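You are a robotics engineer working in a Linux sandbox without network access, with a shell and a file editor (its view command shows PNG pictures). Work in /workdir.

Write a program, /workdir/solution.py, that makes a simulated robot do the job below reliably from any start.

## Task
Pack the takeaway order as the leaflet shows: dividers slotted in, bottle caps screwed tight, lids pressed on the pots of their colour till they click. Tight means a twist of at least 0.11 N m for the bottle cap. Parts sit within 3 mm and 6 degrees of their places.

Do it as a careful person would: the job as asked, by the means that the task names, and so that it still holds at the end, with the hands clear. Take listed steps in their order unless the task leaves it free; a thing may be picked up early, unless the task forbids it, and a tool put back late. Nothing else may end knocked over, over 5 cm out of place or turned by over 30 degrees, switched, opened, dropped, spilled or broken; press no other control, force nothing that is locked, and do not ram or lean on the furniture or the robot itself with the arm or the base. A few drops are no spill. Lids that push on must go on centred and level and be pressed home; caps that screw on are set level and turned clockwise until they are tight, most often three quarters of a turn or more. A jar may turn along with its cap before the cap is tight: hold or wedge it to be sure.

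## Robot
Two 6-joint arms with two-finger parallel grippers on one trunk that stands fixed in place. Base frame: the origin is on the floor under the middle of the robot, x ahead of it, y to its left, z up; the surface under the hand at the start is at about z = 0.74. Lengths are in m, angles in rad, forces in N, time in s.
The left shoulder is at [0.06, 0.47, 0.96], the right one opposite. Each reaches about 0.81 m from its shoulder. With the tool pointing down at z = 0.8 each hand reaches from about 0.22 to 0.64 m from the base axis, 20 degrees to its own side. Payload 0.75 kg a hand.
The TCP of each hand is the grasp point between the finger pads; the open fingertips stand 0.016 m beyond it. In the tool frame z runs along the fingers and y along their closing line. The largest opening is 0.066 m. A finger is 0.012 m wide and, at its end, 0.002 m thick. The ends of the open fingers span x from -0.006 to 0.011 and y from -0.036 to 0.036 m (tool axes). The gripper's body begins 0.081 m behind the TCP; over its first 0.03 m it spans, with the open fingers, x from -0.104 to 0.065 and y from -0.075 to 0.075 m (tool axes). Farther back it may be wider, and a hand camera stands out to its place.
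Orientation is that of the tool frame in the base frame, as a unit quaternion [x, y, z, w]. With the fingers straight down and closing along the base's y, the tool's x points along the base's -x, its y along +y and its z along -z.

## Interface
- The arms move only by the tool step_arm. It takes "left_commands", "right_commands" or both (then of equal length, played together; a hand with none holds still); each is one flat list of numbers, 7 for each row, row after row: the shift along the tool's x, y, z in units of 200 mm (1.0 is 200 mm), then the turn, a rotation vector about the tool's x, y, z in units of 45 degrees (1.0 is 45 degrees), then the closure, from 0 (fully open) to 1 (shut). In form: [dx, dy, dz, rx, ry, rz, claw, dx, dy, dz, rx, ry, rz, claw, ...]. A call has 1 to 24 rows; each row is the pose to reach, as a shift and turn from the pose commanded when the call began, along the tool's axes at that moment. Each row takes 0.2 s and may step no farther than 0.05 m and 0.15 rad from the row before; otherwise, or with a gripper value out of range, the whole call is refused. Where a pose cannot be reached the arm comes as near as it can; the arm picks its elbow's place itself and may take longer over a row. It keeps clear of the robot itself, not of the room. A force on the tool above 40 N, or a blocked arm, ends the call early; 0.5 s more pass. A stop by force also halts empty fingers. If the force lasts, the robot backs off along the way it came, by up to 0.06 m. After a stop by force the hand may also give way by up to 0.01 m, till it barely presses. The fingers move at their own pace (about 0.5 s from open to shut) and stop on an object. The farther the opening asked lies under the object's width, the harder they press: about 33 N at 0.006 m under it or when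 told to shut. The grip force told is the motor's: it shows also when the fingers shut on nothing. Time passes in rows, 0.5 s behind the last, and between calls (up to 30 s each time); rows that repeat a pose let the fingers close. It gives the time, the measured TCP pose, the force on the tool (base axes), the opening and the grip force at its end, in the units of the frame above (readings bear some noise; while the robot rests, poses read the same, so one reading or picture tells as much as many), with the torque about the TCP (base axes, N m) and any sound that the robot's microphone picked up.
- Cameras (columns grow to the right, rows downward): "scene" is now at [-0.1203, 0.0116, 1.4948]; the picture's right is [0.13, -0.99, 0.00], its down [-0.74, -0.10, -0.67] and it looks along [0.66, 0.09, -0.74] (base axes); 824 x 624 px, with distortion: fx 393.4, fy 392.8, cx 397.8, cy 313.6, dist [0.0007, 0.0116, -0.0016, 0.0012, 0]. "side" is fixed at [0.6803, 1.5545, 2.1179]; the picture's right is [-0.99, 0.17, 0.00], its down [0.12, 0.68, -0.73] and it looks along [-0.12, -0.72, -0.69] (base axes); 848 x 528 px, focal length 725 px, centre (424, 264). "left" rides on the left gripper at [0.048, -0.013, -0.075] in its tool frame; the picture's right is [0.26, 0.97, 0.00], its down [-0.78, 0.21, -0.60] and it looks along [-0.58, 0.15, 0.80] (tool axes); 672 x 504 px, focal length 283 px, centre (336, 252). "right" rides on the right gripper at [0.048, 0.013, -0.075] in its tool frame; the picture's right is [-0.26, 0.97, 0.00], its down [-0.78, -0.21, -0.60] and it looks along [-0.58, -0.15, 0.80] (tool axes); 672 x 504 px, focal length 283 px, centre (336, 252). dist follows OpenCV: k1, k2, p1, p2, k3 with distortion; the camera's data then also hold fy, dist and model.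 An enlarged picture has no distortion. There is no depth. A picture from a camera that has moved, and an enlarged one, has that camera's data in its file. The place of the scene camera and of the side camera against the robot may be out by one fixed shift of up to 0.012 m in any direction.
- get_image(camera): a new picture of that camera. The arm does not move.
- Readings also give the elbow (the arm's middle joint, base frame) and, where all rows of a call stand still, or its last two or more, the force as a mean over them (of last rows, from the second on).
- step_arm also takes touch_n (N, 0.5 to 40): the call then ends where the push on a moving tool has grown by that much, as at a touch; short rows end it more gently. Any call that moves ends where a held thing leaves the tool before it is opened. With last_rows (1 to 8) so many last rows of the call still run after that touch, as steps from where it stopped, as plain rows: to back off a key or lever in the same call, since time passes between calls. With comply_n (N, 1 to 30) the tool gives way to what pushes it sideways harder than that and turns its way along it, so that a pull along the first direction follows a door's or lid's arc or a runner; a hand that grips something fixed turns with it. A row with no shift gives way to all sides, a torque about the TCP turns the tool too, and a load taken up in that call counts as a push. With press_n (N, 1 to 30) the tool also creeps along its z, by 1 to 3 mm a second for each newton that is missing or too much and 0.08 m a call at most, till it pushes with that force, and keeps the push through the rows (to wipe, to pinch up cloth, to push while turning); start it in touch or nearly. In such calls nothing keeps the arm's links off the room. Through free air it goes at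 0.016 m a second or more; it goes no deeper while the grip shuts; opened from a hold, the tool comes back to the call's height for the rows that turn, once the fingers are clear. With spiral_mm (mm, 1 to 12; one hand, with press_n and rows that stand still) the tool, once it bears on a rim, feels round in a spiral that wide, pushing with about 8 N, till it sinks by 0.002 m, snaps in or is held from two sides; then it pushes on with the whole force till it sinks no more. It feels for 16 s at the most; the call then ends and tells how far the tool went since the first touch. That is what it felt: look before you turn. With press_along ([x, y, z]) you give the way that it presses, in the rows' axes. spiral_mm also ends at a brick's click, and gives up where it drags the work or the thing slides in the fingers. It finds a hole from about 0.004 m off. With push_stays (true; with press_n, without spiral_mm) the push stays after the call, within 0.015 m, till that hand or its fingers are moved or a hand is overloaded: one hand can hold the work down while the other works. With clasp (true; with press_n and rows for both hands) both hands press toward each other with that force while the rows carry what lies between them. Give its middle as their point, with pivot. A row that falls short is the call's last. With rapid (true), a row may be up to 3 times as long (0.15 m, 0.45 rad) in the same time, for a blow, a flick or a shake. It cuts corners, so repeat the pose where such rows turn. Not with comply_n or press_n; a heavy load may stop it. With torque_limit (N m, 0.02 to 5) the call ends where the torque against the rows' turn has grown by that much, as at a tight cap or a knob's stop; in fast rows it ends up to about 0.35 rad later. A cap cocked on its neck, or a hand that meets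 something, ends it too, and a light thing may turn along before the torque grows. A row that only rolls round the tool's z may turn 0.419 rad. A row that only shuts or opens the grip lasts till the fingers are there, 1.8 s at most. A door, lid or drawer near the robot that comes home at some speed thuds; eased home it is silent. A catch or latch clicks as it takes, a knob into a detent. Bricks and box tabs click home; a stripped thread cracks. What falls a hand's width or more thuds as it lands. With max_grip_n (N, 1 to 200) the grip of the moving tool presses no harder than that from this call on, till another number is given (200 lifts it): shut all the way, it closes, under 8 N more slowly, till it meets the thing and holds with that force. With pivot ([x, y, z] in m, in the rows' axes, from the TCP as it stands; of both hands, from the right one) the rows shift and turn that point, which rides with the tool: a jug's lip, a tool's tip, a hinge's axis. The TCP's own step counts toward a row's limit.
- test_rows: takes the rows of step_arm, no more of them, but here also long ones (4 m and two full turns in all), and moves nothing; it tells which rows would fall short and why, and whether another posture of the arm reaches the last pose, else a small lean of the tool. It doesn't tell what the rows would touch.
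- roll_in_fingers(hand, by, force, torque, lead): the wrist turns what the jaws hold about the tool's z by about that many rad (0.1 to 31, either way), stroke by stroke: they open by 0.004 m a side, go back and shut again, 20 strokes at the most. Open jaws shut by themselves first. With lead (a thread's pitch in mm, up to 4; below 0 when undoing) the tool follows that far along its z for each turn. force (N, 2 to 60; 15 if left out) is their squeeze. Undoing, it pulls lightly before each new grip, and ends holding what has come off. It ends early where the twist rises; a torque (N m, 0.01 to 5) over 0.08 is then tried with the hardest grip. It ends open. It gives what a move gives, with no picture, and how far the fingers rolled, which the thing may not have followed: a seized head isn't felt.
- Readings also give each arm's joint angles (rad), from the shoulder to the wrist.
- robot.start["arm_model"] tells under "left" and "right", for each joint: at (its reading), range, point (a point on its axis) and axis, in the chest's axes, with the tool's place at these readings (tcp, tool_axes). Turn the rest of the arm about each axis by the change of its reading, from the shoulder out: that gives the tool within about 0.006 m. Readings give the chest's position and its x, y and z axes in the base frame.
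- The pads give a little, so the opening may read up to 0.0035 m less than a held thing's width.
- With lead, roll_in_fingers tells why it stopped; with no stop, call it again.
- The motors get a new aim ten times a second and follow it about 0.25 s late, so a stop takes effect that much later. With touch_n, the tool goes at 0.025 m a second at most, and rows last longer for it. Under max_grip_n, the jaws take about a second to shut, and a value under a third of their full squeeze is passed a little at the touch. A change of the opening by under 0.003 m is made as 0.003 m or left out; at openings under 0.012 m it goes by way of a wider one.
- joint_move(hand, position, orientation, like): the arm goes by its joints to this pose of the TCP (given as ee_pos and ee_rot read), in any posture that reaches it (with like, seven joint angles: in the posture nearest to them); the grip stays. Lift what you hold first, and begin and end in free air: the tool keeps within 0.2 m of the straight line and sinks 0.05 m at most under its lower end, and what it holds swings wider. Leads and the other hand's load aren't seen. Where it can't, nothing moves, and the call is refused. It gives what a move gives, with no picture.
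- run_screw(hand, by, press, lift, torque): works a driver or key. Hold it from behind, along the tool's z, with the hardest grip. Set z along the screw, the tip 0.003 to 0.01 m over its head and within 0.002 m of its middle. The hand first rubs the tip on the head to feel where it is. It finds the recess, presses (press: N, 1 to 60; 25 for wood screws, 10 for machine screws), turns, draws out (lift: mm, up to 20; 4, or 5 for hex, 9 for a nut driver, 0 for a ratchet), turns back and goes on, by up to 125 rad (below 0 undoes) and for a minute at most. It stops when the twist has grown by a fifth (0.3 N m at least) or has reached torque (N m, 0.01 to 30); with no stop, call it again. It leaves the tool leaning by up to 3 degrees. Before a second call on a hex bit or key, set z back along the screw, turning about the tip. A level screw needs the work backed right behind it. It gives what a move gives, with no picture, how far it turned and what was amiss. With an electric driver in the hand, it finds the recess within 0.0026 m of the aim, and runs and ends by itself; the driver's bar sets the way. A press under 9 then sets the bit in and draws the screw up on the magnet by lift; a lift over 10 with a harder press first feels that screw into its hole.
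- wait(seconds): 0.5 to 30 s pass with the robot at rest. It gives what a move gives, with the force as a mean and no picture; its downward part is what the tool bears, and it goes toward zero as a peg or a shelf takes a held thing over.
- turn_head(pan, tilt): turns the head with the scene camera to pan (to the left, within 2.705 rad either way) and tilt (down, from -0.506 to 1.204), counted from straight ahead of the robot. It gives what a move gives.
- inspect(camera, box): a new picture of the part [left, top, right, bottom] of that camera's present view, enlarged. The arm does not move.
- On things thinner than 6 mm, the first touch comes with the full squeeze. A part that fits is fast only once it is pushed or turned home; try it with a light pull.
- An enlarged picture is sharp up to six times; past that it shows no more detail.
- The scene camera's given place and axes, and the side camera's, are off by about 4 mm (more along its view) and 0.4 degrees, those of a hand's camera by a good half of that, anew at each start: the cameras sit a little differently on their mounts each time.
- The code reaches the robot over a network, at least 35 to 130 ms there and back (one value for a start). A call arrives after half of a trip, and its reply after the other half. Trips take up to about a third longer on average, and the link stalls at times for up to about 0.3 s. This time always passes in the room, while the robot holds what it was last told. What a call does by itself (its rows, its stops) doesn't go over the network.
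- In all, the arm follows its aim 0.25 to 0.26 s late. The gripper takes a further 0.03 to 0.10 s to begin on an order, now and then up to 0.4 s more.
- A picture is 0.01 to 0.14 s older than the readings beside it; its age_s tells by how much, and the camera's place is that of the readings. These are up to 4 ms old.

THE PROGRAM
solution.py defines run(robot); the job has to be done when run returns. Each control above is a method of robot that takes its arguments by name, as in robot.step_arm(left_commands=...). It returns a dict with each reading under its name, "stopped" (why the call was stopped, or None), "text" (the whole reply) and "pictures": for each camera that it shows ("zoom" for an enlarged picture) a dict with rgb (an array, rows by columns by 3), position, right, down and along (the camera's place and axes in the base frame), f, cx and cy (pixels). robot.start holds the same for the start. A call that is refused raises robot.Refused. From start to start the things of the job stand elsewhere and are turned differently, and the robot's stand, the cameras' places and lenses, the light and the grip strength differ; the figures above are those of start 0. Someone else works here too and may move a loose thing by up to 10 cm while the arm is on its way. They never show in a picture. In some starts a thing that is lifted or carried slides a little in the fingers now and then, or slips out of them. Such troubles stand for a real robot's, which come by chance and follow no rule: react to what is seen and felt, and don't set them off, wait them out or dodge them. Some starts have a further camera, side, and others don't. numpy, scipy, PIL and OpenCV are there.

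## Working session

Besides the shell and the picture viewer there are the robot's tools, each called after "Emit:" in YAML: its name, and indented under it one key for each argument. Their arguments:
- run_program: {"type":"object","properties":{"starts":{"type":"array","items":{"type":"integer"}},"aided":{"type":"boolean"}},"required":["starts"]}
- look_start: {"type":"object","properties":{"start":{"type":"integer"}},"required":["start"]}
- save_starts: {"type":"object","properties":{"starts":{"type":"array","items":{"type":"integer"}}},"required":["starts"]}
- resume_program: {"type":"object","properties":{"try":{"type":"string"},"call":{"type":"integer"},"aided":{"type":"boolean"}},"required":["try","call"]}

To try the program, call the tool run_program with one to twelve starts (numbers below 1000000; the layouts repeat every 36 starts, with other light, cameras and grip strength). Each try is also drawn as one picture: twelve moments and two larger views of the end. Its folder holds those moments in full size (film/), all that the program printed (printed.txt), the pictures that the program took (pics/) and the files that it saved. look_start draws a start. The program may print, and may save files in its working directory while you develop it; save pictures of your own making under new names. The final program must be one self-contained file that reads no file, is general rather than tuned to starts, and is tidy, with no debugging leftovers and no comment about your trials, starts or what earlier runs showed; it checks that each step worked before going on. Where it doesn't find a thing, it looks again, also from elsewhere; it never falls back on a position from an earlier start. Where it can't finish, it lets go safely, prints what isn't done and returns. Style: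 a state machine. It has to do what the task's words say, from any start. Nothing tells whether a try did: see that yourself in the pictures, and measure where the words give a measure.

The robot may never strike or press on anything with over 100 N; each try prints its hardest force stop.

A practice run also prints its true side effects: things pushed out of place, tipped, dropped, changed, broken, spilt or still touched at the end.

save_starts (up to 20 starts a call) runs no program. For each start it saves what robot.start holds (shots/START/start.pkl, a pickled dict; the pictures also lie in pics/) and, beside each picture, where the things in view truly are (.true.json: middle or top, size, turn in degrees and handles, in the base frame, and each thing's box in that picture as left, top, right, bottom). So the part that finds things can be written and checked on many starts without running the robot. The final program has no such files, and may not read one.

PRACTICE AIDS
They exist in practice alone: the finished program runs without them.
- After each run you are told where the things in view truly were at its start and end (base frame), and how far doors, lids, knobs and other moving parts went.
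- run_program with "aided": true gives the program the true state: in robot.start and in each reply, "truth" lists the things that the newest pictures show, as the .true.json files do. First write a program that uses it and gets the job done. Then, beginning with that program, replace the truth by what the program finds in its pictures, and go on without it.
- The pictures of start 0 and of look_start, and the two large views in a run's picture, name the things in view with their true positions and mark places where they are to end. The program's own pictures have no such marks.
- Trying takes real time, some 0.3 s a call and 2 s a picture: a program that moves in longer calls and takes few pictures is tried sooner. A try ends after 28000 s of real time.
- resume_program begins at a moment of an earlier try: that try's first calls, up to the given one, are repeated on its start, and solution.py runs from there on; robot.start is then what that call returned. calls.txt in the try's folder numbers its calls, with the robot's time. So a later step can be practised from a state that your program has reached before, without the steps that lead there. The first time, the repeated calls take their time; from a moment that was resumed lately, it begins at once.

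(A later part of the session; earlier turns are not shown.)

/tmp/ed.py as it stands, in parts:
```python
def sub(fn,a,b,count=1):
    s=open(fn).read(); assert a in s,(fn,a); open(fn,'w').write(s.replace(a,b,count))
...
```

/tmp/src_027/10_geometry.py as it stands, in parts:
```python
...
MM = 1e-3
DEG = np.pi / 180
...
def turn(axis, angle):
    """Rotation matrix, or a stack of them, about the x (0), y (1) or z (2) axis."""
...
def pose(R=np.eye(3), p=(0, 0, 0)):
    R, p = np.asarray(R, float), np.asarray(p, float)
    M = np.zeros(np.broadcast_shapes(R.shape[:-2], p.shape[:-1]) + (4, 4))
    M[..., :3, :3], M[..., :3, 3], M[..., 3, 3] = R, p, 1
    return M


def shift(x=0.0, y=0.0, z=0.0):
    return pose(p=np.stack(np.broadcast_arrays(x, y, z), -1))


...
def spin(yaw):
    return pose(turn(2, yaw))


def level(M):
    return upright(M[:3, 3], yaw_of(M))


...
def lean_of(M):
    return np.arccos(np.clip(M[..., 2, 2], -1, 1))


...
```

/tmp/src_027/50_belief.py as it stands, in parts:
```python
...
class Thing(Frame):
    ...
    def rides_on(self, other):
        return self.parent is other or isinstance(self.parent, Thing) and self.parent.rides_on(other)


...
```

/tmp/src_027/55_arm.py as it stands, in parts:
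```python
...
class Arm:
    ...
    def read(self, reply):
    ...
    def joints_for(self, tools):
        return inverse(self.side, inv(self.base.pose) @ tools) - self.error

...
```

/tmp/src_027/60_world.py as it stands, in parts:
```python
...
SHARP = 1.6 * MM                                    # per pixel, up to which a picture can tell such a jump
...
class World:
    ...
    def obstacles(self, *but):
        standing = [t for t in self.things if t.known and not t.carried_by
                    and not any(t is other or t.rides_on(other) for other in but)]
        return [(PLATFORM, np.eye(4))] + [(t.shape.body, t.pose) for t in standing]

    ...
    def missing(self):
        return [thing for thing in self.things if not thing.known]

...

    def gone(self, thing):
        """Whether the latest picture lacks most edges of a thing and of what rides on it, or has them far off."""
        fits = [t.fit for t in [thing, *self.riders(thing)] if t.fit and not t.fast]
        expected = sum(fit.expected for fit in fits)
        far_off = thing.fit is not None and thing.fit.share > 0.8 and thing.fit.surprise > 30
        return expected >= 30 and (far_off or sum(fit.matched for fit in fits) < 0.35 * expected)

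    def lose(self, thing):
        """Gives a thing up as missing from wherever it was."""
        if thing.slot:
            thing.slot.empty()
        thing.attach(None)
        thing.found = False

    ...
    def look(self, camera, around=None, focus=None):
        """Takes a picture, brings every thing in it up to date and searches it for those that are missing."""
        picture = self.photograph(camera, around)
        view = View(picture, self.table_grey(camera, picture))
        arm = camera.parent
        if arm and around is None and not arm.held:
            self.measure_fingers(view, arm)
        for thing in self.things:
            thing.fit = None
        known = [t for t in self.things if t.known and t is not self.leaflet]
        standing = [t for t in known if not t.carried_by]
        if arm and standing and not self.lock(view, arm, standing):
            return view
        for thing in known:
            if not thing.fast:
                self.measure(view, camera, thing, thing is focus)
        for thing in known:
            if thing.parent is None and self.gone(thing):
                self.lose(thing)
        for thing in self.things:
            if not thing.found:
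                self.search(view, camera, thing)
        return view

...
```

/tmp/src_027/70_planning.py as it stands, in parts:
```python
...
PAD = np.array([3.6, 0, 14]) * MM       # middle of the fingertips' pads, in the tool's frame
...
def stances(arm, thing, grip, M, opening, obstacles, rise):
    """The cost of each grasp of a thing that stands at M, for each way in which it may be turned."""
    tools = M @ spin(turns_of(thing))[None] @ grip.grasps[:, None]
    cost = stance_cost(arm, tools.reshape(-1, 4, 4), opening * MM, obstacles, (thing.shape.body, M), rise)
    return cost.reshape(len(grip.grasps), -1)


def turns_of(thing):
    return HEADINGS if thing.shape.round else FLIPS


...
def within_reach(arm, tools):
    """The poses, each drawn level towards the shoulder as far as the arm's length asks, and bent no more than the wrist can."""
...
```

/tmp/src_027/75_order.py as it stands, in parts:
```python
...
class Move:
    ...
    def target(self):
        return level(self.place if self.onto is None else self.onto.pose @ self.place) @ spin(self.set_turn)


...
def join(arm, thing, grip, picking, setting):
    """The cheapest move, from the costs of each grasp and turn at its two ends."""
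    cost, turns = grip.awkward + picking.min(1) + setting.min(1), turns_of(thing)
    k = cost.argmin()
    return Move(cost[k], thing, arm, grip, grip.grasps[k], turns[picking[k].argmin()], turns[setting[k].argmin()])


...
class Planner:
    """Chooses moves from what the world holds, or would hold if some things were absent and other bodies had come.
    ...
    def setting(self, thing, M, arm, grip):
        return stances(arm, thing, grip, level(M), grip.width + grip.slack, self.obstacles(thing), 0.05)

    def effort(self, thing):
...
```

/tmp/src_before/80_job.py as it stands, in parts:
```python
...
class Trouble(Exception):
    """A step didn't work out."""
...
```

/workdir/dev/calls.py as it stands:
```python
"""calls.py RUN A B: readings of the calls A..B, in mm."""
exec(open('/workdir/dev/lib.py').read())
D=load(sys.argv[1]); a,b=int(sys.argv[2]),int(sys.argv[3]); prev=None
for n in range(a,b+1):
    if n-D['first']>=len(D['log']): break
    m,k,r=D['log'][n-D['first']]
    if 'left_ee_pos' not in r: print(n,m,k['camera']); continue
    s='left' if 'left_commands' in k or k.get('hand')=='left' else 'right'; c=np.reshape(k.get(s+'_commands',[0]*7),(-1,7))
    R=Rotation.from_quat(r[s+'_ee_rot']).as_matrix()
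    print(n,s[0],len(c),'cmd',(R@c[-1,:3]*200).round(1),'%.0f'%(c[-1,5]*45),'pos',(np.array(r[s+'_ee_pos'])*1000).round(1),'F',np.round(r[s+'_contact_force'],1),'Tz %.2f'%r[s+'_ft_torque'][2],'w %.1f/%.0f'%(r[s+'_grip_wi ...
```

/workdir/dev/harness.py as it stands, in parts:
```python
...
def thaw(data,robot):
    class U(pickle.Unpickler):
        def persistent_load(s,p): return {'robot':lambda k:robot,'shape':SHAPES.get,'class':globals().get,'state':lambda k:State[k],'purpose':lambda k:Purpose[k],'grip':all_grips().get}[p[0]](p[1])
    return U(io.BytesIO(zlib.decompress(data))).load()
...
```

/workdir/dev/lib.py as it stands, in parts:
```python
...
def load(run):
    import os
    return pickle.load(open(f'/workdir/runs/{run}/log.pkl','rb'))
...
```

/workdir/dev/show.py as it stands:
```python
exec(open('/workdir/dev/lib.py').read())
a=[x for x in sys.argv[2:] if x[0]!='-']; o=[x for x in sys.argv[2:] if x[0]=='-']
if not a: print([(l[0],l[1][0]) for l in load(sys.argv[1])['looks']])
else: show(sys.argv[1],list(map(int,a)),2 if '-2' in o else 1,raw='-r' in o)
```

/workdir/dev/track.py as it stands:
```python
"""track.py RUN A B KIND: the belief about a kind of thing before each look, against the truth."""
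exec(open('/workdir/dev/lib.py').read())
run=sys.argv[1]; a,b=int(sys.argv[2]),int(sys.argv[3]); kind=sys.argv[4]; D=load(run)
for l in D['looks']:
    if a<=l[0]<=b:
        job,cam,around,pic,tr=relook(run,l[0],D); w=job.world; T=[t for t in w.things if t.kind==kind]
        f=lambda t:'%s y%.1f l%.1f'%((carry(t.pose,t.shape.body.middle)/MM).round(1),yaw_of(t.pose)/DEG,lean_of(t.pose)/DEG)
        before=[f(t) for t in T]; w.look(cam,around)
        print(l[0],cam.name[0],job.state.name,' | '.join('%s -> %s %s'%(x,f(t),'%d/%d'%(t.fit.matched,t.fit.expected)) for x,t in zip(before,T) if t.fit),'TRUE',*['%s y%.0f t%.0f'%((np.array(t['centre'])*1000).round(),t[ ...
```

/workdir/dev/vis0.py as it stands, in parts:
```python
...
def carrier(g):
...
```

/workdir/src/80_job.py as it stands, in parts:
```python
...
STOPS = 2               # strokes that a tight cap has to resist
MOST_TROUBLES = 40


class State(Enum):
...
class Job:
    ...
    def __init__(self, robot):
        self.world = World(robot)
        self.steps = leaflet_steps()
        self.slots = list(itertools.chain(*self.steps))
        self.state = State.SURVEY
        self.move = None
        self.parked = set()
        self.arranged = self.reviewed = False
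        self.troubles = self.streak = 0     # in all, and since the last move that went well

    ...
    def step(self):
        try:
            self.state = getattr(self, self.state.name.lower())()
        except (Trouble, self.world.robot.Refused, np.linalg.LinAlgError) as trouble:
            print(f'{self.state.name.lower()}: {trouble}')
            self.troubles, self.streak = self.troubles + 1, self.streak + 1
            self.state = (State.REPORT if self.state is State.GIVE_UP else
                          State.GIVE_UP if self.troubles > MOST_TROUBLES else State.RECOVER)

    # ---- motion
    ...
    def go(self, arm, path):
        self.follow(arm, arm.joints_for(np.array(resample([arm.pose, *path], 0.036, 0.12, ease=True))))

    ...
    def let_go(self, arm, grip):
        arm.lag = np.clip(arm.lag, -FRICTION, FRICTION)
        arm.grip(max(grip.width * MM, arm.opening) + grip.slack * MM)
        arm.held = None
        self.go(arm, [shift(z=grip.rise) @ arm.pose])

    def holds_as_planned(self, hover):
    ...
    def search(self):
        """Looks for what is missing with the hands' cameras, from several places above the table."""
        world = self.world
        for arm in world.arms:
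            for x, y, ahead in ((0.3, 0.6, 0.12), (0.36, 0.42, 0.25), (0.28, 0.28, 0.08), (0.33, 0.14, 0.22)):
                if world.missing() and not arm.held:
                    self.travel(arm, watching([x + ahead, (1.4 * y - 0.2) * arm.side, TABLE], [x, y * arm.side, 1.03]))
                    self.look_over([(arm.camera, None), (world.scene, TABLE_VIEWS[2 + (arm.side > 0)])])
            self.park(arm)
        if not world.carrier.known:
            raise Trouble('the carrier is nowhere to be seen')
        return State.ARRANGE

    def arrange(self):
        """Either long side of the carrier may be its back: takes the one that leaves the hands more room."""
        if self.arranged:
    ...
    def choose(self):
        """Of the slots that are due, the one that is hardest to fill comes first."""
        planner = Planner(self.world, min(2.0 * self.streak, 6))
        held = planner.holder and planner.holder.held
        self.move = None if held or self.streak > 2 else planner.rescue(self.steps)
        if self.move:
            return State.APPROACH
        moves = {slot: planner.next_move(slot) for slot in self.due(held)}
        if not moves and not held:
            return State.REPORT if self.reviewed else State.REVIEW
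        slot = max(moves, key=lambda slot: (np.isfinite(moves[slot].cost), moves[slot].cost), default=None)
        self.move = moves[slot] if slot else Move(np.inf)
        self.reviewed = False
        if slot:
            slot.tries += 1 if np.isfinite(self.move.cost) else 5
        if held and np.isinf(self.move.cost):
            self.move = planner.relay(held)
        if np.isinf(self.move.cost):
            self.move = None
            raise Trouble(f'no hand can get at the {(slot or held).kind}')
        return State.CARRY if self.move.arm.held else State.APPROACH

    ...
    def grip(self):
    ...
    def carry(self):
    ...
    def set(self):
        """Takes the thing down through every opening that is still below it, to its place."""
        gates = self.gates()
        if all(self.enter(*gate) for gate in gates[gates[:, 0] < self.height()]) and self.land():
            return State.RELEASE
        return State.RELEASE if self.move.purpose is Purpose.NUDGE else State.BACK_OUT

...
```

```bash
cd /workdir; python3 dev/calls.py 027_start87 166 198 | cut -c1-170; python3 dev/show.py 027_start87 172 174 178 181 183 185 186 187 | cut -c1-200; python3 dev/track.py 027_start87 toast 2>&1 | head -30
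```

```text
166 get_image right
167 r 2 cmd [-0.2 -0.4 15.7] 0 pos [443.1 -30.3 829.7] F [ 1.6  1.2 -7.1] Tz 0.03 w 12.2/0   
168 r 24 cmd [-263.  -464.6   38.7] 13 pos [ 295.5 -486.6 1078.5] F [ 7.1 -3.4  3.3] Tz -0.14 w 12.2/0   
169 r 5 cmd [-42.7   2.3  19.3] 2 pos [ 251.6 -484.9 1098.3] F [ 6.1 -4.   4.2] Tz -0.18 w 12.2/0   
170 l 24 cmd [ -99.7  -16.4 -232.4] -108 pos [330.5 445.3 865.1] F [0.7 1.  2.9] Tz -0.01 w 52.9/0   
171 l 2 cmd [ 5.1 -6.7  2.2] -1 pos [334.7 438.  864.7] F [ 5.4  0.  -0.5] Tz 0.01 w 52.9/0   
172 get_image left
173 l 2 cmd [ -3.2   2.5 -23.4] -0 pos [333.5 439.4 844.6] F [ 2.1 -1.5  4. ] Tz -0.08 w 52.9/0   
174 get_image left
175 l 6 cmd [  0.8   0.2 -35.7] -1 pos [334.7 440.  808. ] F [4.1 0.3 3.7] Tz -0.06 w 52.9/0   
176 l 1 cmd [ 0.  0. -0.] 0 pos [333.6 440.2 806.2] F [2.6 0.1 2.1] Tz 0.09 w 27.7/6  {'max_grip_n': 5} 
177 l 3 cmd [ 6.  -1.2 40.3] 1 pos [333.9 439.7 840. ] F [-0.3 -0.6 -9. ] Tz 0.05 w 27.7/6   
178 get_image left
179 l 24 cmd [-194.2  130.4   29.1] 119 pos [322.6 206.  883.4] F [ 2.1 -1.4  9.6] Tz 0.04 w 27.7/6   
180 l 6 cmd [-18.7 -28.6 -47.3] 13 pos [307.4 175.6 831.2] F [-0.1 -1.7  3. ] Tz 0.01 w 27.9/4   
181 inspect scene
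182 inspect right
183 get_image left
184 l 1 cmd [ -0.6   7.1 -15.5] -1 pos [307.9 180.6 817. ] F [ 1.2 -3.8  5. ] Tz -0.02 w 27.9/5   
185 inspect scene
186 inspect right
187 get_image left
188 l 1 cmd [ 0.6 -1.1  5.6] 0 pos [306.5 182.2 815.7] F [ 2.4 -2.7 -3.3] Tz 0.04 w 27.9/4   
189 l 1 cmd [-0.  0.  0.] -0 pos [306.4 182.3 815.7] F [ 2.6 -2.4 -2.8] Tz 0.03 w 27.9/4   
190 l 2 cmd [ 1.5 -3.  25. ] 0 pos [304.8 184.  833.9] F [-0.3  1.2 -9.6] Tz -0.02 w 27.9/4   
191 l 17 cmd [-108.8  288.3  106.9] -46 pos [437.3 455.6 954.1] F [ 2.6 -0.2  3.5] Tz 0.01 w 27.9/4   
192 inspect scene
193 inspect scene
194 inspect scene
195 inspect scene
196 get_image left
197 get_image right
198 r 23 cmd [-144.9  -47.9   -0.8] 86 pos [ 304.3 -606.2 1026. ] F [-7.5  2.5 -4.1] Tz -0.02 w 12.2/0   
172 bote:26/29 toat:119/125 capp:21/21 missing ['toast']
174 bote:18/18 toat:103/120 capp:21/21 missing ['toast']
178 bote:14/16 toat:73/108 missing ['toast']
181 carr:19/19 bote:43/43 toat:20/96 missing ['toast']
183  missing ['toast']
185 bote:38/38 gred:30/32 toat:20/102 missing ['toast']
186 carr:77/77 lonr:22/24 bote:35/38 toat:28/74 missing ['toast']
187  missing ['toast']
Traceback (most recent call last):
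  File "/workdir/dev/track.py", line 3, in <module>
    run=sys.argv[1]; a,b=int(sys.argv[2]),int(sys.argv[3]); kind=sys.argv[4]; D=load(run)
                         ~~~^^^^^^^^^^^^^
ValueError: invalid literal for int() with base 10: 'toast'
```

View /tmp/a.png

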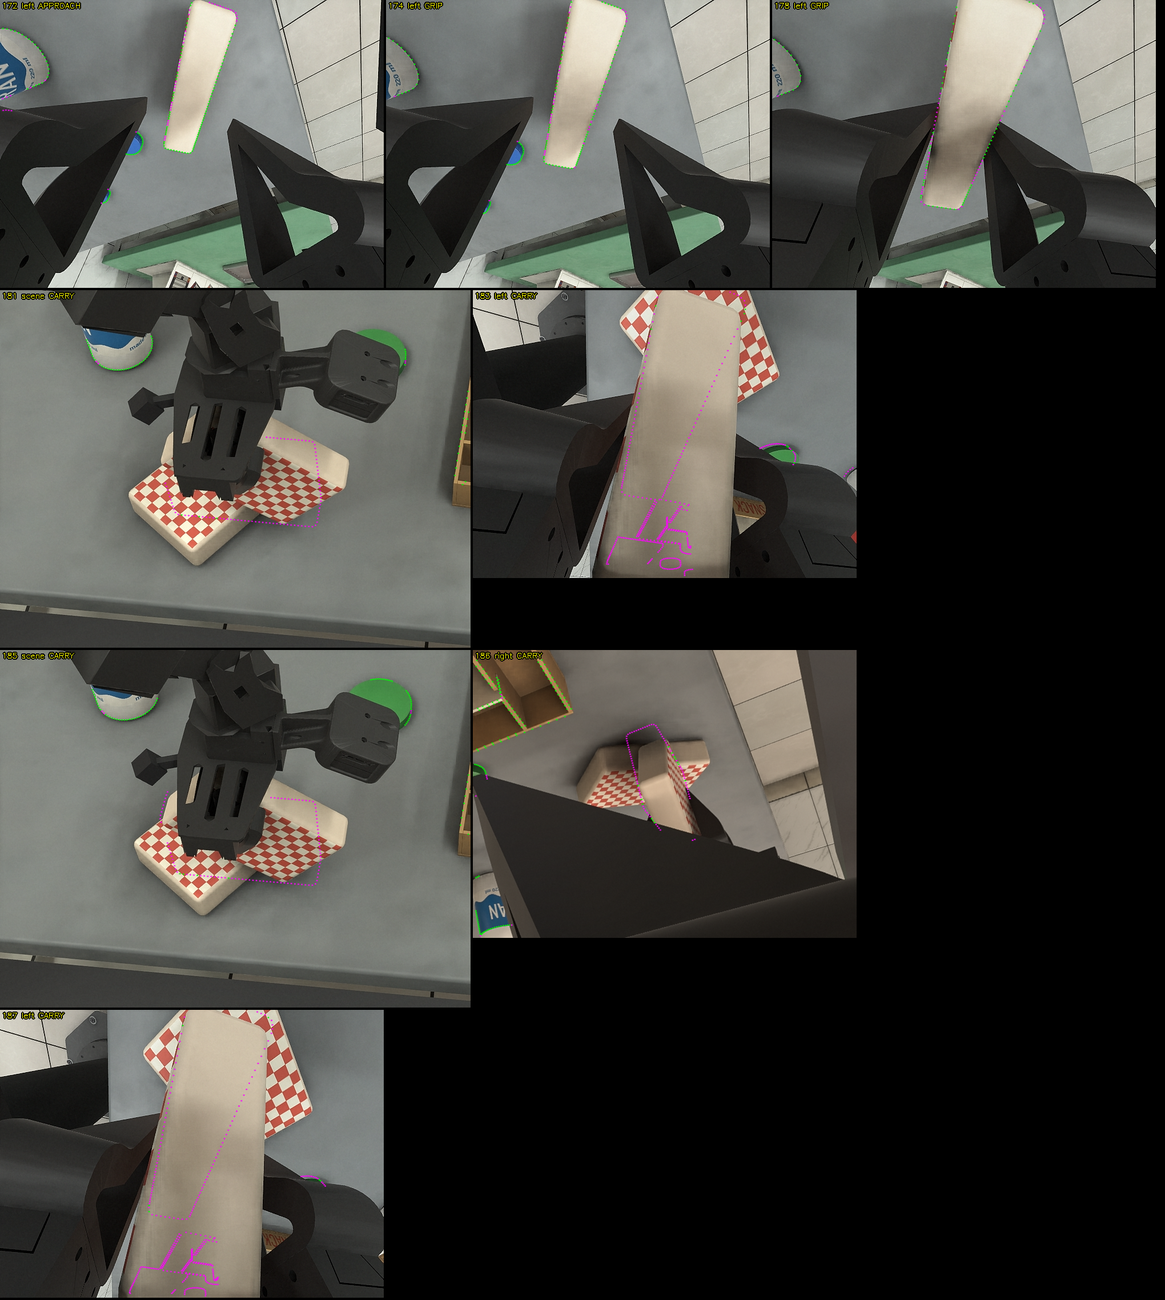

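```bash
cd /workdir; cat src/50_belief.py | sed -n 50,132p; python3 dev/calls.py 027_start73 66 116 | cut -c1-150; grep -n -B3 -A3 TROUBLE runs/027_start78/notes.txt | cut -c1-160
```

```text
class Frame:
    """An uncertain pose, in the base frame or in that of a parent that carries it."""

    def __init__(self, belief, local, sigma, parent=None):
        self.belief, self.local, self.parent = belief, local, parent
        belief.add(self, sigma)

    def nudge(self, change):
        self.local = self.local @ from_twist(change)

    @property
    def pose(self):
        return self.local if self.parent is None else self.parent.pose @ self.local

    @property
    def position(self):
        return self.pose[:3, 3]

    def sensitivity(self):
        """How the filter's values move this frame, as twists in the base frame."""
        J = np.zeros((6, len(self.belief.cov))) if self.parent is None else self.parent.sensitivity()
        J[:, self.span] = adjoint(self.pose)
        return J

    def sensitivity_from(self, other):
        """How they move it against another frame, as twists in its own frame."""
        return adjoint(inv(self.pose)) @ (self.sensitivity() - (0 if other is None else other.sensitivity()))

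    def doubt(self, other):
        A = self.sensitivity_from(other)
        return A @ self.belief.cov @ A.T

    def attach(self, parent):
        """Hands the frame over to another parent without moving it."""
        A, cov = self.sensitivity_from(parent), self.belief.cov
        cov[self.span] = A @ cov
        cov[:, self.span] = cov @ A.T
        self.local, self.parent = (self.pose if parent is None else inv(parent.pose) @ self.pose), parent

    def reset(self, parent, local, sigma):
        self.parent, self.local = parent, local
        self.belief.loosen(self, sigma, 0.0)

    def loosen(self, sigma):
        self.belief.loosen(self, sigma)

    @property
    def carried_by(self):
        return self.parent.carried_by if isinstance(self.parent, Frame) else self.parent


class Thing(Frame):
    def __init__(self, belief, kind):
        super().__init__(belief, np.eye(4), sigmas(1, 1, 1, 1))
        self.kind, self.shape = kind, SHAPES[kind]
        self.found = False          # whether its pose on its parent can be trusted
        self.slot = None            # its place in the carrier, once it is there
        self.origin = None          # its parent and its pose on that before it was last picked up
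        self.steady = False         # whether it has been seen since the hand that holds it last moved
        self.fit = None             # how it showed in the latest picture that should have shown it

    @property
    def known(self):
        return self.found and (not isinstance(self.parent, Thing) or self.parent.known)

    @property
    def fast(self):
        """Whether it is a cap or a lid that has become one with the thing below."""
        return self.slot is not None and self.slot.fast

    @property
    def root(self):
        return self.parent.root if isinstance(self.parent, Thing) else self

    def rides_on(self, other):
        return self.parent is other or isinstance(self.parent, Thing) and self.parent.rides_on(other)


class Camera(Frame):
    def __init__(self, belief, name, local, sigma, parent=None):
        super().__init__(belief, local, sigma, parent)
        self.name = name
        self.lens = self.grey = None
66 get_image left
67 l 24 cmd [  27.2 -151.   -56.2] 109 pos [485.1 115.1 853.8] F [-19.1  14.4  -0.1] Tz 0.07 w 2.2/32   
68 l 2 cmd [ 3.9  2.5 -6.7] 2 pos [490.3 118.2 846.8] F [-19.5  14.7   0. ] Tz 0.05 w 2.2/32   
69 inspect scene
70 inspect right
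71 get_image left
72 l 2 cmd [-1.8 -2.3 -5.5] 0 pos [488.9 119.7 826. ] F [ 23.7 -18.   -0.8] Tz 0.03 w 2.2/32   
73 inspect scene
74 inspect right
75 get_image left
76 l 1 cmd [ 0.7 -0.8  1.4] -0 pos [489.2 118.3 829.1] F [ 19.3 -15.5  -0.2] Tz -0.02 w 2.2/32   
77 l 5 cmd [ -2.4   3.  -28.1] -0 pos [489.7 116.3 822.1] F [ 0.9 -0.9  7.8] Tz -0.04 w 2.2/32   
78 l 1 cmd [ 0.7  1.7 -2.3] 0 pos [490.4 115.9 819.6] F [-5.   3.8  6.4] Tz 0.03 w 2.2/31   
79 l 1 cmd [-1.4  1.7 -1.3] 0 pos [490.4 116.9 818.4] F [-2.8  0.9  4.9] Tz 0.07 w 2.2/32   
80 inspect scene
81 inspect right
82 get_image left
83 l 2 cmd [ 4.8 -6.1 13.6] -0 pos [490.5 116.7 819. ] F [-11.6   9.2  -1.1] Tz -0.01 w 2.2/32   
84 l 3 cmd [ 1.8 -1.6 51.4] -0 pos [490.2 117.1 855.8] F [ 1.4 -1.3 -1.3] Tz -0.02 w 2.2/32   
85 inspect scene
86 inspect right
87 get_image left
88 l 4 cmd [-30.  -57.2 -25.3] 0 pos [463.6  58.3 850.7] F [-2.3  2.3  1.8] Tz 0.01 w 2.2/32   
89 inspect scene
90 inspect right
91 get_image left
92 l 2 cmd [ -3.4   3.1 -23. ] 0 pos [462.4  59.9 831.6] F [-1.3  1.7  3.5] Tz -0.02 w 2.2/32   
93 inspect scene
94 inspect right
95 get_image left
96 l 1 cmd [ 0.5 -3.9 15.9] 0 pos [461.7  58.1 829.1] F [ 17.2 -17.4  -0.2] Tz 0.03 w 2.2/32   
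97 l 5 cmd [ -1.7   3.  -28.1] 0 pos [462.6  59.3 819.7] F [-2.3  2.8  4.2] Tz 0.04 w 2.2/32   
98 inspect scene
99 inspect right
100 get_image left
101 l 8 cmd [ -4.    2.1 -10.2] -0 pos [457.5  61.9 805.1] F [-14.8  15.5   0.7] Tz 0.03 w 2.2/32   
102 inspect scene
103 inspect right
104 get_image left
105 l 1 cmd [ 0.1 -3.   0.1] 1 pos [457.9  58.4 805.2] F [ 1.6 -2.2  2.3] Tz 0.03 w 2.2/32   
106 l 1 cmd [-1.   3.  -0.1] -0 pos [457.4  60.3 805. ] F [-4.8  4.9  1.2] Tz 0.03 w 2.2/32   
107 l 2 cmd [ -1.1  -3.2 -10. ] 0 pos [458.   59.7 800.7] F [-5.3  5.9  7.5] Tz -0.03 w 2.2/32   
108 l 2 cmd [-2.8  2.4 -7.4] -0 pos [458.5  58.9 798.6] F [0.5 1.2 9.9] Tz -0.02 w 2.2/32   
109 l 6 cmd [ -1.6  -0.7 -14.2] -0 pos [459.6  57.6 795.6] F [-3.3  4.6 20. ] Tz -0.08 w 2.2/32   
110 l 4 cmd [10.3 -2.3 27.5] 0 pos [460.3  57.5 795.9] F [-6.9  6.9  2. ] Tz 0.04 w 2.2/32   
111 l 3 cmd [ 1.8 -2.  51.7] -0 pos [460.5  58.2 831.6] F [ 0.6 -1.7 -0.9] Tz 0.01 w 2.2/32   
112 inspect scene
113 inspect right
114 get_image left
115 l 3 cmd [ -1.5   2.5 -15.9] 0 pos [461.9  56.9 835.7] F [-13.7  15.2   0.2] Tz -0.01 w 2.2/32   
116 l 1 cmd [-0.  0.  0.] 0 pos [461.9  56.9 835.7] F [-13.4  13.2  -0.5] Tz 0.00 w 2.2/32   
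156- 567  736.4 CHOOSE cap SCREW right span 188 cost 2.3 lean 8 off 0 
157- 573  749.9 APPROACH cap  fit 66/70
158- 590  770.3 SCREW cap err [ -0.   -0.   -1.5  -0.4   0.3 -90. ] fit 63/70
159: 591  771.8 TROUBLE
160- 591  771.8 RELEASE cap  fit 63/70
161- 593  773.7 RECOVER cap  fit 63/70
162- 602  782.6 SURVEY cap  fit 24/24
```

```bash
cd /workdir; cat > /tmp/t1.py <<'E'
exec(open('/workdir/dev/lib.py').read())
import os
for run in sorted(os.listdir('runs')):
    if run[:3] not in sys.argv[1:] or not os.path.exists(f'runs/{run}/log.pkl'): continue
    D=load(run); ms=D['marks']; out=[]
    for i,(n,st,data) in enumerate(ms[:-1]):
        if st in('SLANT_IN',) or (st=='SET' and ms[i-1][1]!='SLANT_IN' and ms[i+1][1]=='BACK_OUT'):
            job=thaw(data,None); m=job.move
            j=i+1
            while ms[j][1] not in('BACK_OUT','RELEASE','RECOVER') and j<len(ms)-1: j+=1
            q=m.arm.joints_for(m.target@inv(m.thing.local))
            out.append('%s:%s q2 %.2f lean %.0f off %.0f n%d %s'%(n,m.thing.kind[:5],q[2],lean_of(m.grasp@pose(turn(0,np.pi)))/DEG,carry(m.grasp,PAD)[0]/MM,ms[j][0]-n,{'RELEASE':'ok'}.get(ms[j][1],'FAIL@'+ms[j-1][1])))
    print(run,' | '.join(out))
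E
export OMP_NUM_THREADS=1 OPENBLAS_NUM_THREADS=1; (python3 /tmp/t1.py 027 023 > /tmp/l1 & python3 /tmp/t1.py 026 > /tmp/l2; wait); cat /tmp/l1 /tmp/l2
```

```text
023_start15 50:short q2 0.88 lean 8 off -22 n11 ok | 82:short q2 1.05 lean 8 off 22 n14 ok
023_start16 63:short q2 1.30 lean 15 off -22 n11 ok | 95:short q2 1.65 lean 22 off -16 n14 ok
023_start17 73:short q2 1.64 lean 29 off 16 n13 ok | 126:short q2 1.87 lean 29 off 16 n12 ok
023_start2 51:short q2 0.86 lean 22 off -16 n6 FAIL@SLANT_IN | 68:short q2 0.86 lean 22 off -16 n12 ok | 101:short q2 0.94 lean 22 off -16 n11 ok
023_start3 24:long  q2 0.78 lean 29 off 16 n8 FAIL@SET | 92:short q2 1.23 lean 29 off -16 n11 ok | 125:short q2 0.92 lean 22 off 16 n14 ok
023_start4 58:short q2 1.66 lean 29 off -22 n13 ok | 90:short q2 1.47 lean 36 off -30 n15 ok
023_start5 58:short q2 2.12 lean 29 off -40 n12 ok | 93:short q2 0.82 lean 36 off 30 n6 FAIL@SLANT_IN | 127:short q2 1.33 lean 22 off 22 n12 ok
023_start6 68:short q2 1.00 lean 22 off 16 n5 FAIL@SLANT_IN | 84:short q2 0.96 lean 22 off 15 n6 FAIL@SLANT_IN | 101:short q2 0.94 lean 22 off 14 n10 FAIL@SLANT_IN | 122:short q2 0.92 lean 19 off 14 n13 ok | 157:short q2 1.14 lean 8 off -22 n16 ok
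023_start7 52:short q2 0.81 lean 36 off -40 n17 ok | 90:short q2 0.89 lean 8 off -22 n12 ok
023_start8 57:short q2 1.73 lean 36 off -30 n11 ok | 92:short q2 1.55 lean 43 off -22 n12 ok
027_start73 75:short q2 0.85 lean 8 off 40 n7 FAIL@SLANT_IN | 95:short q2 0.85 lean 2 off 40 n14 FAIL@SET | 133:short q2 0.99 lean 4 off 42 n10 ok | 187:short q2 1.83 lean 22 off 16 n12 ok
027_start75 60:short q2 1.22 lean 29 off -16 n13 ok | 95:short q2 0.85 lean 22 off -16 n13 ok
027_start76 60:short q2 1.65 lean 29 off -22 n12 ok | 93:short q2 1.47 lean 36 off -30 n12 ok
027_start78 50:long  q2 0.89 lean 8 off -16 n7 FAIL@SET | 101:short q2 0.97 lean 22 off 16 n13 ok | 137:short q2 1.26 lean 8 off -22 n11 ok
027_start80 58:short q2 1.72 lean 36 off -30 n14 ok | 94:short q2 1.55 lean 43 off -22 n12 ok | 275:cap q2 0.72 lean 22 off 0 n10 FAIL@SET
027_start87 25:long  q2 0.97 lean 8 off 0 n9 FAIL@SET | 77:short q2 0.88 lean 8 off -22 n12 ok | 112:short q2 1.06 lean 8 off 22 n22 FAIL@SET | 148:short q2 1.10 lean 12 off 21 n15 ok | 723:cap q2 0.78 lean 22 off 0 n5 FAIL@SET
027_start88 56:short q2 1.30 lean 15 off -22 n11 ok | 93:short q2 1.62 lean 15 off -30 n15 ok
027_start89 28:long  q2 0.93 lean 22 off -16 n6 FAIL@SET | 112:short q2 1.70 lean 29 off 16 n13 ok | 166:short q2 1.97 lean 29 off 16 n12 ok
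026_start37 76:short q2 1.85 lean 22 off 16 n11 ok | 133:short q2 1.83 lean 29 off 16 n7 FAIL@SLANT_IN | 153:short q2 1.81 lean 30 off 15 n14 ok
026_start38 58:short q2 0.91 lean 22 off -22 n11 ok | 92:short q2 0.92 lean 22 off -16 n11 ok
026_start39 61:short q2 1.24 lean 29 off -22 n11 ok | 94:short q2 0.83 lean 22 off -16 n12 ok | 1030:short q2 0.91 lean 22 off -30 n12 FAIL@SLANT_IN | 1056:short q2 0.89 lean 21 off -34 n12 FAIL@SLANT_IN | 1082:short q2 0.84 lean 18 off -34 n10 FAIL@SLANT_IN | 1106:short q2 0.79 lean 16 off -34 n13 FAIL@SET | 1186:short q2 0.78 lean 22 off -30 n13 FAIL@SET | 1237:short q2 0.88 lean 22 off 40 n9 FAIL@SLANT_IN
026_start40 27:long  q2 1.68 lean 36 off 62 n9 FAIL@SET | 82:short q2 1.64 lean 29 off -22 n13 ok | 117:short q2 1.44 lean 36 off -30 n14 ok | 303:cap q2 0.76 lean 15 off 0 n9 FAIL@SET
026_start41 66:short q2 2.16 lean 29 off -40 n11 ok | 111:short q2 0.90 lean 43 off -30 n15 ok
026_start42 81:short q2 0.93 lean 22 off 16 n14 ok | 120:short q2 1.11 lean 8 off -22 n12 ok
026_start44 56:short q2 1.79 lean 36 off -30 n19 ok | 97:short q2 1.56 lean 43 off -22 n15 ok
026_start45 59:short q2 1.59 lean 8 off -22 n14 ok | 93:short q2 1.93 lean 15 off -22 n14 ok
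026_start50 58:short q2 1.62 lean 8 off -22 n12 ok | 95:short q2 1.81 lean 8 off -22 n13 ok
026_start51 54:short q2 0.90 lean 8 off -22 n17 ok | 94:short q2 0.87 lean 0 off 22 n13 ok
026_start52 58:short q2 1.36 lean 22 off -16 n14 ok | 95:short q2 1.59 lean 15 off -30 n17 ok
026_start53 78:short q2 1.63 lean 29 off 16 n14 ok | 136:short q2 1.87 lean 29 off 16 n15 ok
```

```bash
cd /workdir; cat src/40_kinematics.py | sed -n 1,75p; python3 dev/calls.py 027_start78 573 596 | cut -c1-150; python3 - <<'E'
exec(open('/workdir/dev/lib.py').read())
D=load('027_start78')
for n in (575,580,585,588,590,591): 
    r=D['log'][n][2]
    if 'right_joint angles' in r: print(n,r['right_joint angles'])
E
```

```text
# -------------------------------------------------------------------------------------------------- kinematics

SIDES = {'left': 1, 'right': -1}
UPPER_ARM = np.array([0.06, 0.0, 0.3])
FOREARM = 0.3
HAND = 0.2
REACH = 0.592           # of the wrist's centre from the shoulder
OPENING = 66 * MM
JOINT_LOW = np.array([-3.0, -1.75, 0.56, -2.9, 0.25, -2.9])
JOINT_HIGH = np.array([3.0, 1.17, 2.9, 2.9, 2.1, 2.9])
WRIST_TO_TOOL = np.array([[0, 0, 1], [0, 1, 0], [-1, 0, 0.0]])
CAMERA_MOUNTS = {'left': [0.0479, -0.0126, -0.0755, -0.5432, -0.4187, 1.2648],
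                 'right': [0.0479, 0.0128, -0.0757, -0.4477, -0.5833, 1.7590]}

# One finger, from its tip's inner face outwards, and the rest of the hand, in the tool's frame.
FINGERTIP = np.array([[-1.4, 0, 16], [8.6, 0, 16], [8.6, 1.6, 16], [-1.4, 1.6, 16], [-22.1, 5.6, -42],
                      [15.6, 5.3, -42], [20.1, 27.4, -42], [-23.5, 27.4, -42]]) * MM
KNUCKLE = np.concatenate([FINGERTIP[4:], box((-28, 31), (6.5, 29), (-52, -59)), box((-24, 24), (7, 30), (-82, -83))])
PALM = (box((-30, 28), (-76, 76), (-81, -104)), box((-42, 42), (-20, 20), (-92, -106)),
        box((-26, 26), (-26, 26), (-104, -215)), box((-116, -58), (-23, 23), (-84, -142)),
        box((-60, -20), (-14, 14), (-108, -142)))
FINGER_SHAPES = {s: Shape(Body(FINGERTIP * [1, s, 1]), 'dark', ((FINGERTIP * [1, s, 1], ((-30, 20, DARK),)),))
                 for s in (1, -1)}
FINGER_BODIES = {s: Body(FINGERTIP * [1, s, 1], KNUCKLE * [1, s, 1]) for s in (1, -1)}
LENS_HOUSING = box((-11, 11), (-11, 11), (-25, -3))
FOREARM_BODY = Body(box((-30, 200), (-22, 22), (-22, 22)), box((200, 320), (-34, 34), (-30, 30)))
PLATFORM = Body(box((-300, 177), (-625, 625), (740, 835)),
                *[rings([(70, 830), (70, 990)], 12) + [0.06, 0.47 * s, 0] for s in (1, -1)])
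UPPER_ARM_BODY = Body(box((-25, 25), (-30, 30), (-30, 300)), box((-25, 90), (-40, 40), (240, 330)))


def shoulder(side):
    return np.array([0.06, 0.47 * side, 0.96])


def link_poses(side, q):
    """Poses of upper arm, forearm and tool, and the joints' axes and points on them, from the shoulder."""
    R1 = turn(2, -side * q[0]) @ turn(1, q[1])
    R2 = R1 @ turn(1, q[2] - np.pi / 2)
    R3 = R2 @ turn(0, -side * q[3])
    R5 = R3 @ turn(1, q[4]) @ turn(0, -side * q[5])
    p0, elbow = np.zeros(3), R1 @ UPPER_ARM
    wrist = elbow + FOREARM * R2[:, 0]
    axes = np.array([[0, 0, -side], R1[:, 1], R1[:, 1], -side * R2[:, 0], R3[:, 1], -side * R5[:, 0]])
    tool = pose(R5 @ WRIST_TO_TOOL, wrist + HAND * R5[:, 0])
    return pose(R1, p0), pose(R3, elbow), tool, axes, np.array([p0, p0, elbow, wrist, wrist, wrist])


def forward(side, q):
    return link_poses(side, q)[2]


def inverse(side, tools):
    """Joint angles, elbow up and wrist bent down, for a tool pose or a stack of them."""
    w = tools[..., :3, 3] - HAND * tools[..., :3, 2]
    upper, kink = norm(UPPER_ARM), np.arctan2(UPPER_ARM[0], UPPER_ARM[2])
    bend = np.arccos(np.clip(((w ** 2).sum(-1) - upper ** 2 - FOREARM ** 2) / (2 * upper * FOREARM), -1, 1))
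    heading = np.arctan2(w[..., 1], w[..., 0])
    q1 = (np.arctan2(np.hypot(w[..., 0], w[..., 1]), w[..., 2]) - kink
          - np.arctan2(FOREARM * np.sin(bend), upper + FOREARM * np.cos(bend)))
    forearm = turn(2, heading) @ turn(1, q1 + bend + kink - np.pi / 2)
    M = np.swapaxes(forearm, -1, -2) @ tools[..., :3, :3] @ WRIST_TO_TOOL.T
    return np.stack([-side * heading, q1, bend + kink, -side * np.arctan2(M[..., 1, 0], -M[..., 2, 0]),
                     np.arccos(np.clip(M[..., 0, 0], -1, 1)), -side * np.arctan2(M[..., 0, 1], M[..., 0, 2])], -1)


def pointing(heading, lean):
    """A tool that points down, leaning towards the heading, and closes along a level line."""
    return turn(2, heading) @ turn(1, -np.asarray(lean)) @ np.diag([-1.0, 1.0, -1.0])


def heading_of(tool):
    return np.arctan2(-tool[..., 0, 1], tool[..., 1, 1])
573 get_image right
574 r 2 cmd [-4.1  2.  -3. ] 0 pos [469.4 -75.7 891.1] F [24.  20.3  0.8] Tz 0.02 w 54.0/0   
575 get_image right
576 r 1 cmd [-3.3 -2.7  0.3] 0 pos [466.7 -77.4 891.6] F [23.3 19.4 -1.1] Tz 0.00 w 54.0/0   
577 r 2 cmd [  4.6   0.6 -17.6] -0 pos [468.1 -75.6 879.6] F [16.3 15.4  1.3] Tz 0.02 w 54.0/0   
578 r 1 cmd [ 0.1 -0.1  0. ] 0 pos [468.2 -75.6 879.6] F [15.6 14.3  0.4] Tz 0.02 w 54.0/0   
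579 r 1 cmd [ 0.1 -0.1  0. ] 0 pos [468.4 -75.9 879.6] F [13.9 12.8  0.9] Tz 0.00 w 54.0/0   
580 r 1 cmd [-0.   0.1  0. ] 0 pos [468.7 -76.4 879.5] F [14.5 12.3  0.2] Tz 0.01 w 54.0/0   
581 r 1 cmd [-0.1  0.1  0. ] 0 pos [468.6 -76.4 879.5] F [13.1 12.2  0.2] Tz 0.02 w 54.0/0   
582 r 1 cmd [-0.1  0.1  0. ] 0 pos [468.6 -76.4 879.5] F [12.9 11.1  1.3] Tz 0.05 w 54.0/0   
583 r 1 cmd [-0.  0. -0.] 0 pos [468.7 -76.4 879.4] F [9.7 9.6 0.7] Tz 0.03 w 35.0/33  {'max_grip_n': 60} 
584 r 3 cmd [ -1.3  -2.9 -23.1] 0 pos [469.7 -75.8 879.7] F [-15.7 -13.4   9.5] Tz -0.05 w 35.0/33   
585 r 1 cmd [-1.5 -1.8 -6.8] 0 pos [469.9 -75.8 879.6] F [-0.2 -0.1 18.1] Tz -0.04 w 35.0/33   
586 r 8 cmd [ 0.2  2.  13.9] 46 pos [469.6 -76.1 878. ] F [14.  13.   8.8] Tz 0.09 w 35.0/33  {'torque_limit': 0.11} 
587 r 7 cmd [-0.5 -0.1 -1.6] 47 pos [469.9 -77.1 877.1] F [6.1 6.4 7.6] Tz 0.02 w 35.0/33  {'torque_limit': 0.11} 
588 r 8 cmd [  0.1  -0.5 -12.4] 47 pos [470.6 -76.4 876.8] F [-10.9 -11.4  12.5] Tz 0.08 w 35.0/32  {'torque_limit': 0.11} 
589 r 7 cmd [0.8 1.  0.4] 46 pos [470.5 -76.6 877.1] F [-12.2 -13.1  13.2] Tz 0.10 w 35.0/33  {'torque_limit': 0.11} 
590 r 4 cmd [ 5.8  2.7 23.8] -0 pos [471.1 -75.9 877.7] F [-10.8 -11.9  -1.1] Tz -0.04 w 35.0/33   
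591 r 1 cmd [-0. -0. -0.] 0 pos [471.  -76.  877.6] F [3.5 3.1 0.6] Tz 0.01 w 50.0/0   
592 r 1 cmd [ 1.6  1.3 -2.1] -0 pos [473.3 -73.7 880.4] F [-17.9 -17.8  -0.8] Tz -0.03 w 50.0/0   
593 r 1 cmd [-0. -0.  0.] 0 pos [473.3 -73.8 880.4] F [ 2.6  2.3 -0.4] Tz 0.00 w 59.0/0   
594 r 4 cmd [-5.7 -5.5 50.1] -0 pos [467.2 -81.4 911.7] F [ 4.1  4.3 -6. ] Tz 0.04 w 59.0/0   
595 r 24 cmd [375.  -93.5 224.3] -97 pos [ 359.1 -487.  1072.1] F [ 8.8 -2.9  3. ] Tz -0.13 w 59.0/0   
596 r 8 cmd [-108.6  -24.7   23.5] -16 pos [ 247.7 -473.5 1103.2] F [ 6.8 -3.4  3.8] Tz -0.18 w 59.0/0   
580 [0.717, 0.925, 0.0, 0.698, 0.141, 1.56, -1.663]
585 [0.716, 0.941, 0.0, 0.668, 0.141, 1.58, -1.665]
588 [0.798, 0.827, 0.0, 0.892, -0.099, 1.372, 0.892]
590 [0.81, 0.955, 0.0, 0.648, -0.131, 1.59, 1.705]
591 [0.81, 0.955, 0.0, 0.649, -0.131, 1.59, 1.705]
```

```bash
cd /workdir; python3 - <<'E'
exec(open('/tmp/ed.py').read())
sub('src/60_world.py','''        standing = [t for t in self.things if t.known and not t.carried_by
                    and not any(t is other or t.rides_on(other) for other in but)]
''','''        """What the hands have to keep clear of. A thing that is missing may well be where it was last seen."""
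        standing = [t for t in self.things if not t.carried_by and not any(t is b or t.rides_on(b) for b in but)]
''')
sub('src/60_world.py','''    def gone(self, thing):
        """Whether the latest picture lacks most edges of a thing and of what rides on it, or has them far off."""
''','''    def gone(self, thing, enough=30):
        """Whether the latest picture lacks most edges of a thing and of what rides on it, or has them far off."""
''')
sub('src/60_world.py','return expected >= 30 and (far_off','return expected >= enough and (far_off')
sub('src/60_world.py','''            if thing.parent is None and self.gone(thing):
                self.lose(thing)
''','''            near = norm(thing.position - camera.position) < SHARP * view.f
            if thing.parent is None and (self.gone(thing) if thing is focus else near and self.gone(thing, 70)):
                self.lose(thing)
''')
sub('src/80_job.py','''        self.parked = set()
''','''        self.parked = set()
        self.missed = set()                 # things that the last search has not found
''')
sub('src/80_job.py','''        if not world.carrier.known:
            raise Trouble('the carrier is nowhere to be seen')
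        return State.ARRANGE
''','''        if not world.carrier.known:
            self.streak += MOST_IN_A_ROW // 4
            raise Trouble('the carrier is nowhere to be seen')
        self.missed = set(world.missing())
        return State.ARRANGE
''')
sub('src/80_job.py','''        planner = Planner(self.world, min(2.0 * self.streak, 6))
''','''        if not self.missed.issuperset(self.world.missing()):
            return State.SURVEY
        planner = Planner(self.world, min(2.0 * self.streak, 6))
''')
sub('src/80_job.py','''MOST_TROUBLES = 40
''','''MOST_TROUBLES, MOST_IN_A_ROW = 40, 16
''')
sub('src/80_job.py','''            self.state = (State.REPORT if self.state is State.GIVE_UP else
                          State.GIVE_UP if self.troubles > MOST_TROUBLES else State.RECOVER)
''','''            hopeless = self.troubles > MOST_TROUBLES or self.streak > MOST_IN_A_ROW
            self.state = State.REPORT if self.state is State.GIVE_UP else State.GIVE_UP if hopeless else State.RECOVER
''')
sub('src/80_job.py','''        self.go(arm, [shift(z=grip.rise) @ arm.pose])
''','''        self.go(arm, within_reach(arm, shift(z=grip.rise) @ arm.pose[None]))
''')
sub('src/75_order.py','''        return stances(arm, thing, grip, level(M), grip.width + grip.slack, self.obstacles(thing), 0.05)
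''','''        """A stretched arm is too rough for fine work, so it costs more here than where a thing is picked."""
        elbow = arm.joints_for(level(M) @ spin(turns_of(thing))[None] @ grip.grasps[:, None])[..., 2]
        cost = stances(arm, thing, grip, level(M), grip.width + grip.slack, self.obstacles(thing), 0.05)
        return cost + (np.maximum(1.25 - elbow, 0) / 0.35) ** 2
''')
E
grep -n "missed" src/*.py; cat dev/plan.py | head -50; cat dev/synth.py | head -70
```

```text
src/80_job.py:59:        self.missed = set()                 # things that the last search has not found
src/80_job.py:181:            raise Trouble(f'the fingers have missed the {thing.kind}')
src/80_job.py:303:        self.missed = set(world.missing())
src/80_job.py:339:        if not self.missed.issuperset(self.world.missing()):
"""plan.py N...: plans whole jobs offline with ideal moves."""
exec(open('/workdir/dev/lib.py').read())
exec(open('/workdir/dev/truth.py').read())
class Fake:
    def __init__(s,n): s.start=pickle.load(open(f'/workdir/shots/{n}/start.pkl','rb')); s.n=0; s.notes=[]; s.clock=0
def setup(n):
    import os
    job=Job(Fake(n)); w=job.world; fn=f'/tmp/lay{n}.pkl'
    if not os.path.exists(fn):
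        w.photograph=lambda c,a=None: w.robot.start['pictures'][c.name]
        for c in (w.scene,w.arms[0].camera,w.arms[1].camera): w.look(c)
        seen={t.kind:t.pose for t in w.things if t.known and t.kind in('rack','leaflet','green lid','yellow lid')}
        pickle.dump(seen,open(fn,'wb')); job=Job(Fake(n)); w=job.world
    seen=pickle.load(open(fn,'rb'))
    for t in w.things: t.found=False; t.parent=None
    seed(w,truth(n))
    for t in w.things:
        if not t.known and t.kind in seen: t.reset(None,upright([*seen[t.kind][:2,3],TABLE],yaw_of(seen[t.kind])),ON_TABLE); t.found=True
    for t in w.things[3:]:
        if not t.known:
            sp=Planner(w).free_spots(t); sp=sp[norm(sp[:,:2,3]-[.06,-.47],axis=1)<.7]; t.reset(None,sp[w.rng.integers(len(sp))],ON_TABLE); t.found=True
    return job
FAIL=[]
def play(job,limit=60):
    w=job.world; out=[]
    job.follow=lambda arm,joints: (job.parked.discard(arm),setattr(arm,'reading',joints[-1]))
    def travel(a,goal):
        load=carry(a.held.local,a.held.shape.skin) if a.held else np.zeros((0,3))
        p=find_path(a,goal,load,w.obstacles()+job.other(a).bodies()); job.parked.discard(a)
        if p is None: out.append('!'); FAIL.append((a.name,a.reading,goal))
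        elif norm((p[-1]-goal)[:2,3])>.012 or norm((p[0]-a.pose)[:2,3])>.012: out.append('~%.0f/%.0f'%(norm((p[0]-a.pose)[:2,3])/MM,norm((p[-1]-goal)[:2,3])/MM))
        a.reading=a.joints_for(goal)
    job.travel=travel
    for a in w.arms: job.park(a)
    job.arrange(); job.reviewed=True
    for _ in range(limit):
        try:
            st=job.choose()
            if st not in(State.APPROACH,State.CARRY): break
        except Trouble as e: out.append('[%s]'%e); continue
        m=job.move; a=m.arm; g=m.grip; o=job.other(a); n0=len(out)
        lean=lean_of(m.grasp@pose(turn(0,np.pi)))/DEG
        name='%s%s:%s%.0f%s%s'%(m.thing.kind[:2],m.thing.kind[-1] if 'pot' in m.thing.kind or 'lid' in m.thing.kind else '',a.name[0],m.cost,'@%.0f'%lean if lean>1 else '','' if m.slot else 'R' if m.purpose is Purpose.BRING else m.purpose.name+'%.0f'%(carry(m.grasp,PAD)[0]/MM))
        if st is State.APPROACH:
            if not o.held: job.park(o)
            a.opening=(g.width+g.spare)*MM; travel(a,shift(z=g.rise)@m.source@m.grasp)
        if m.purpose is Purpose.SCREW:
            m.slot.fast=True; name='T'+name[2:]+'/%.0f'%(m.span/DEG); a.reading=a.joints_for(shift(z=g.rise)@m.source@spin(-m.span)@m.grasp)
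        elif m.purpose is Purpose.PRESS: m.slot.fast=True; name='P'+name[3:]
        else:
"""synth.py SEED...: plans jobs on perturbed layouts."""
exec(open('/workdir/dev/plan.py').read())
def gap(a,M,others):
    return min(clearance(M[None],a.shape.skin,others)[0],0.03)
def synth(seed):
    rng=np.random.default_rng(seed); job=setup(seed%18); w=job.world
    if not(.55<w.leaflet.position[0]<.8): w.leaflet.reset(None,upright([.74,.1,TABLE],-np.pi/2),ON_TABLE); 
    tops=[t for t in w.things if t.parent is None and t is not w.leaflet]
    far=max(min(norm(t.position[:2]-shoulder(s)[:2]) for s in(1,-1)) for t in tops)
    for rep in range(3):
      for t in tops:
        for k in range(20):
            d=(.015 if t in(w.carrier,w.rack) else .035)*rng.standard_normal(2)
            M=upright([*(t.position[:2]+d),TABLE],yaw_of(t.pose)+rng.standard_normal()*(4 if t is w.rack else 15 if t is w.carrier else 60)*DEG)
            x,y=M[:2,3]
            if t is w.carrier and not(.368<x<.5 and -.065<y<.255): continue
            if t is w.rack and not(.243<x<.425 and -.303<y<-.08 and abs(wrap(yaw_of(M)-np.pi/2,np.pi))<20*DEG): continue
            if x<.22 or x>.78 or y<-.45 or y>.71 or min(norm(M[:2,3]-shoulder(s)[:2]) for s in(1,-1))>max(far,.7): continue
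            obs=w.obstacles(t); skins=[(t,M)]+[(r,M@r.local) for r in w.riders(t)]
            if all(gap(a,A,obs)>.013 for a,A in skins) and all(gap(o,o.pose,[(a.shape.body,A) for a,A in skins])>.013 for o in w.things if o.known and o is not t and o.parent is not t):
                t.local=M; break
    return job
if sys.argv[0].endswith('synth.py'):
    for n in [int(x) for x in sys.argv[1:] if x[0]!='-']:
        t0=time.time(); job=synth(n); FAIL.clear(); out=play(job,90)
        print(n,'%.0fs'%(time.time()-t0),'' if all(s.done for s in job.slots) else 'UNDONE',' '.join(out),flush=True)
```

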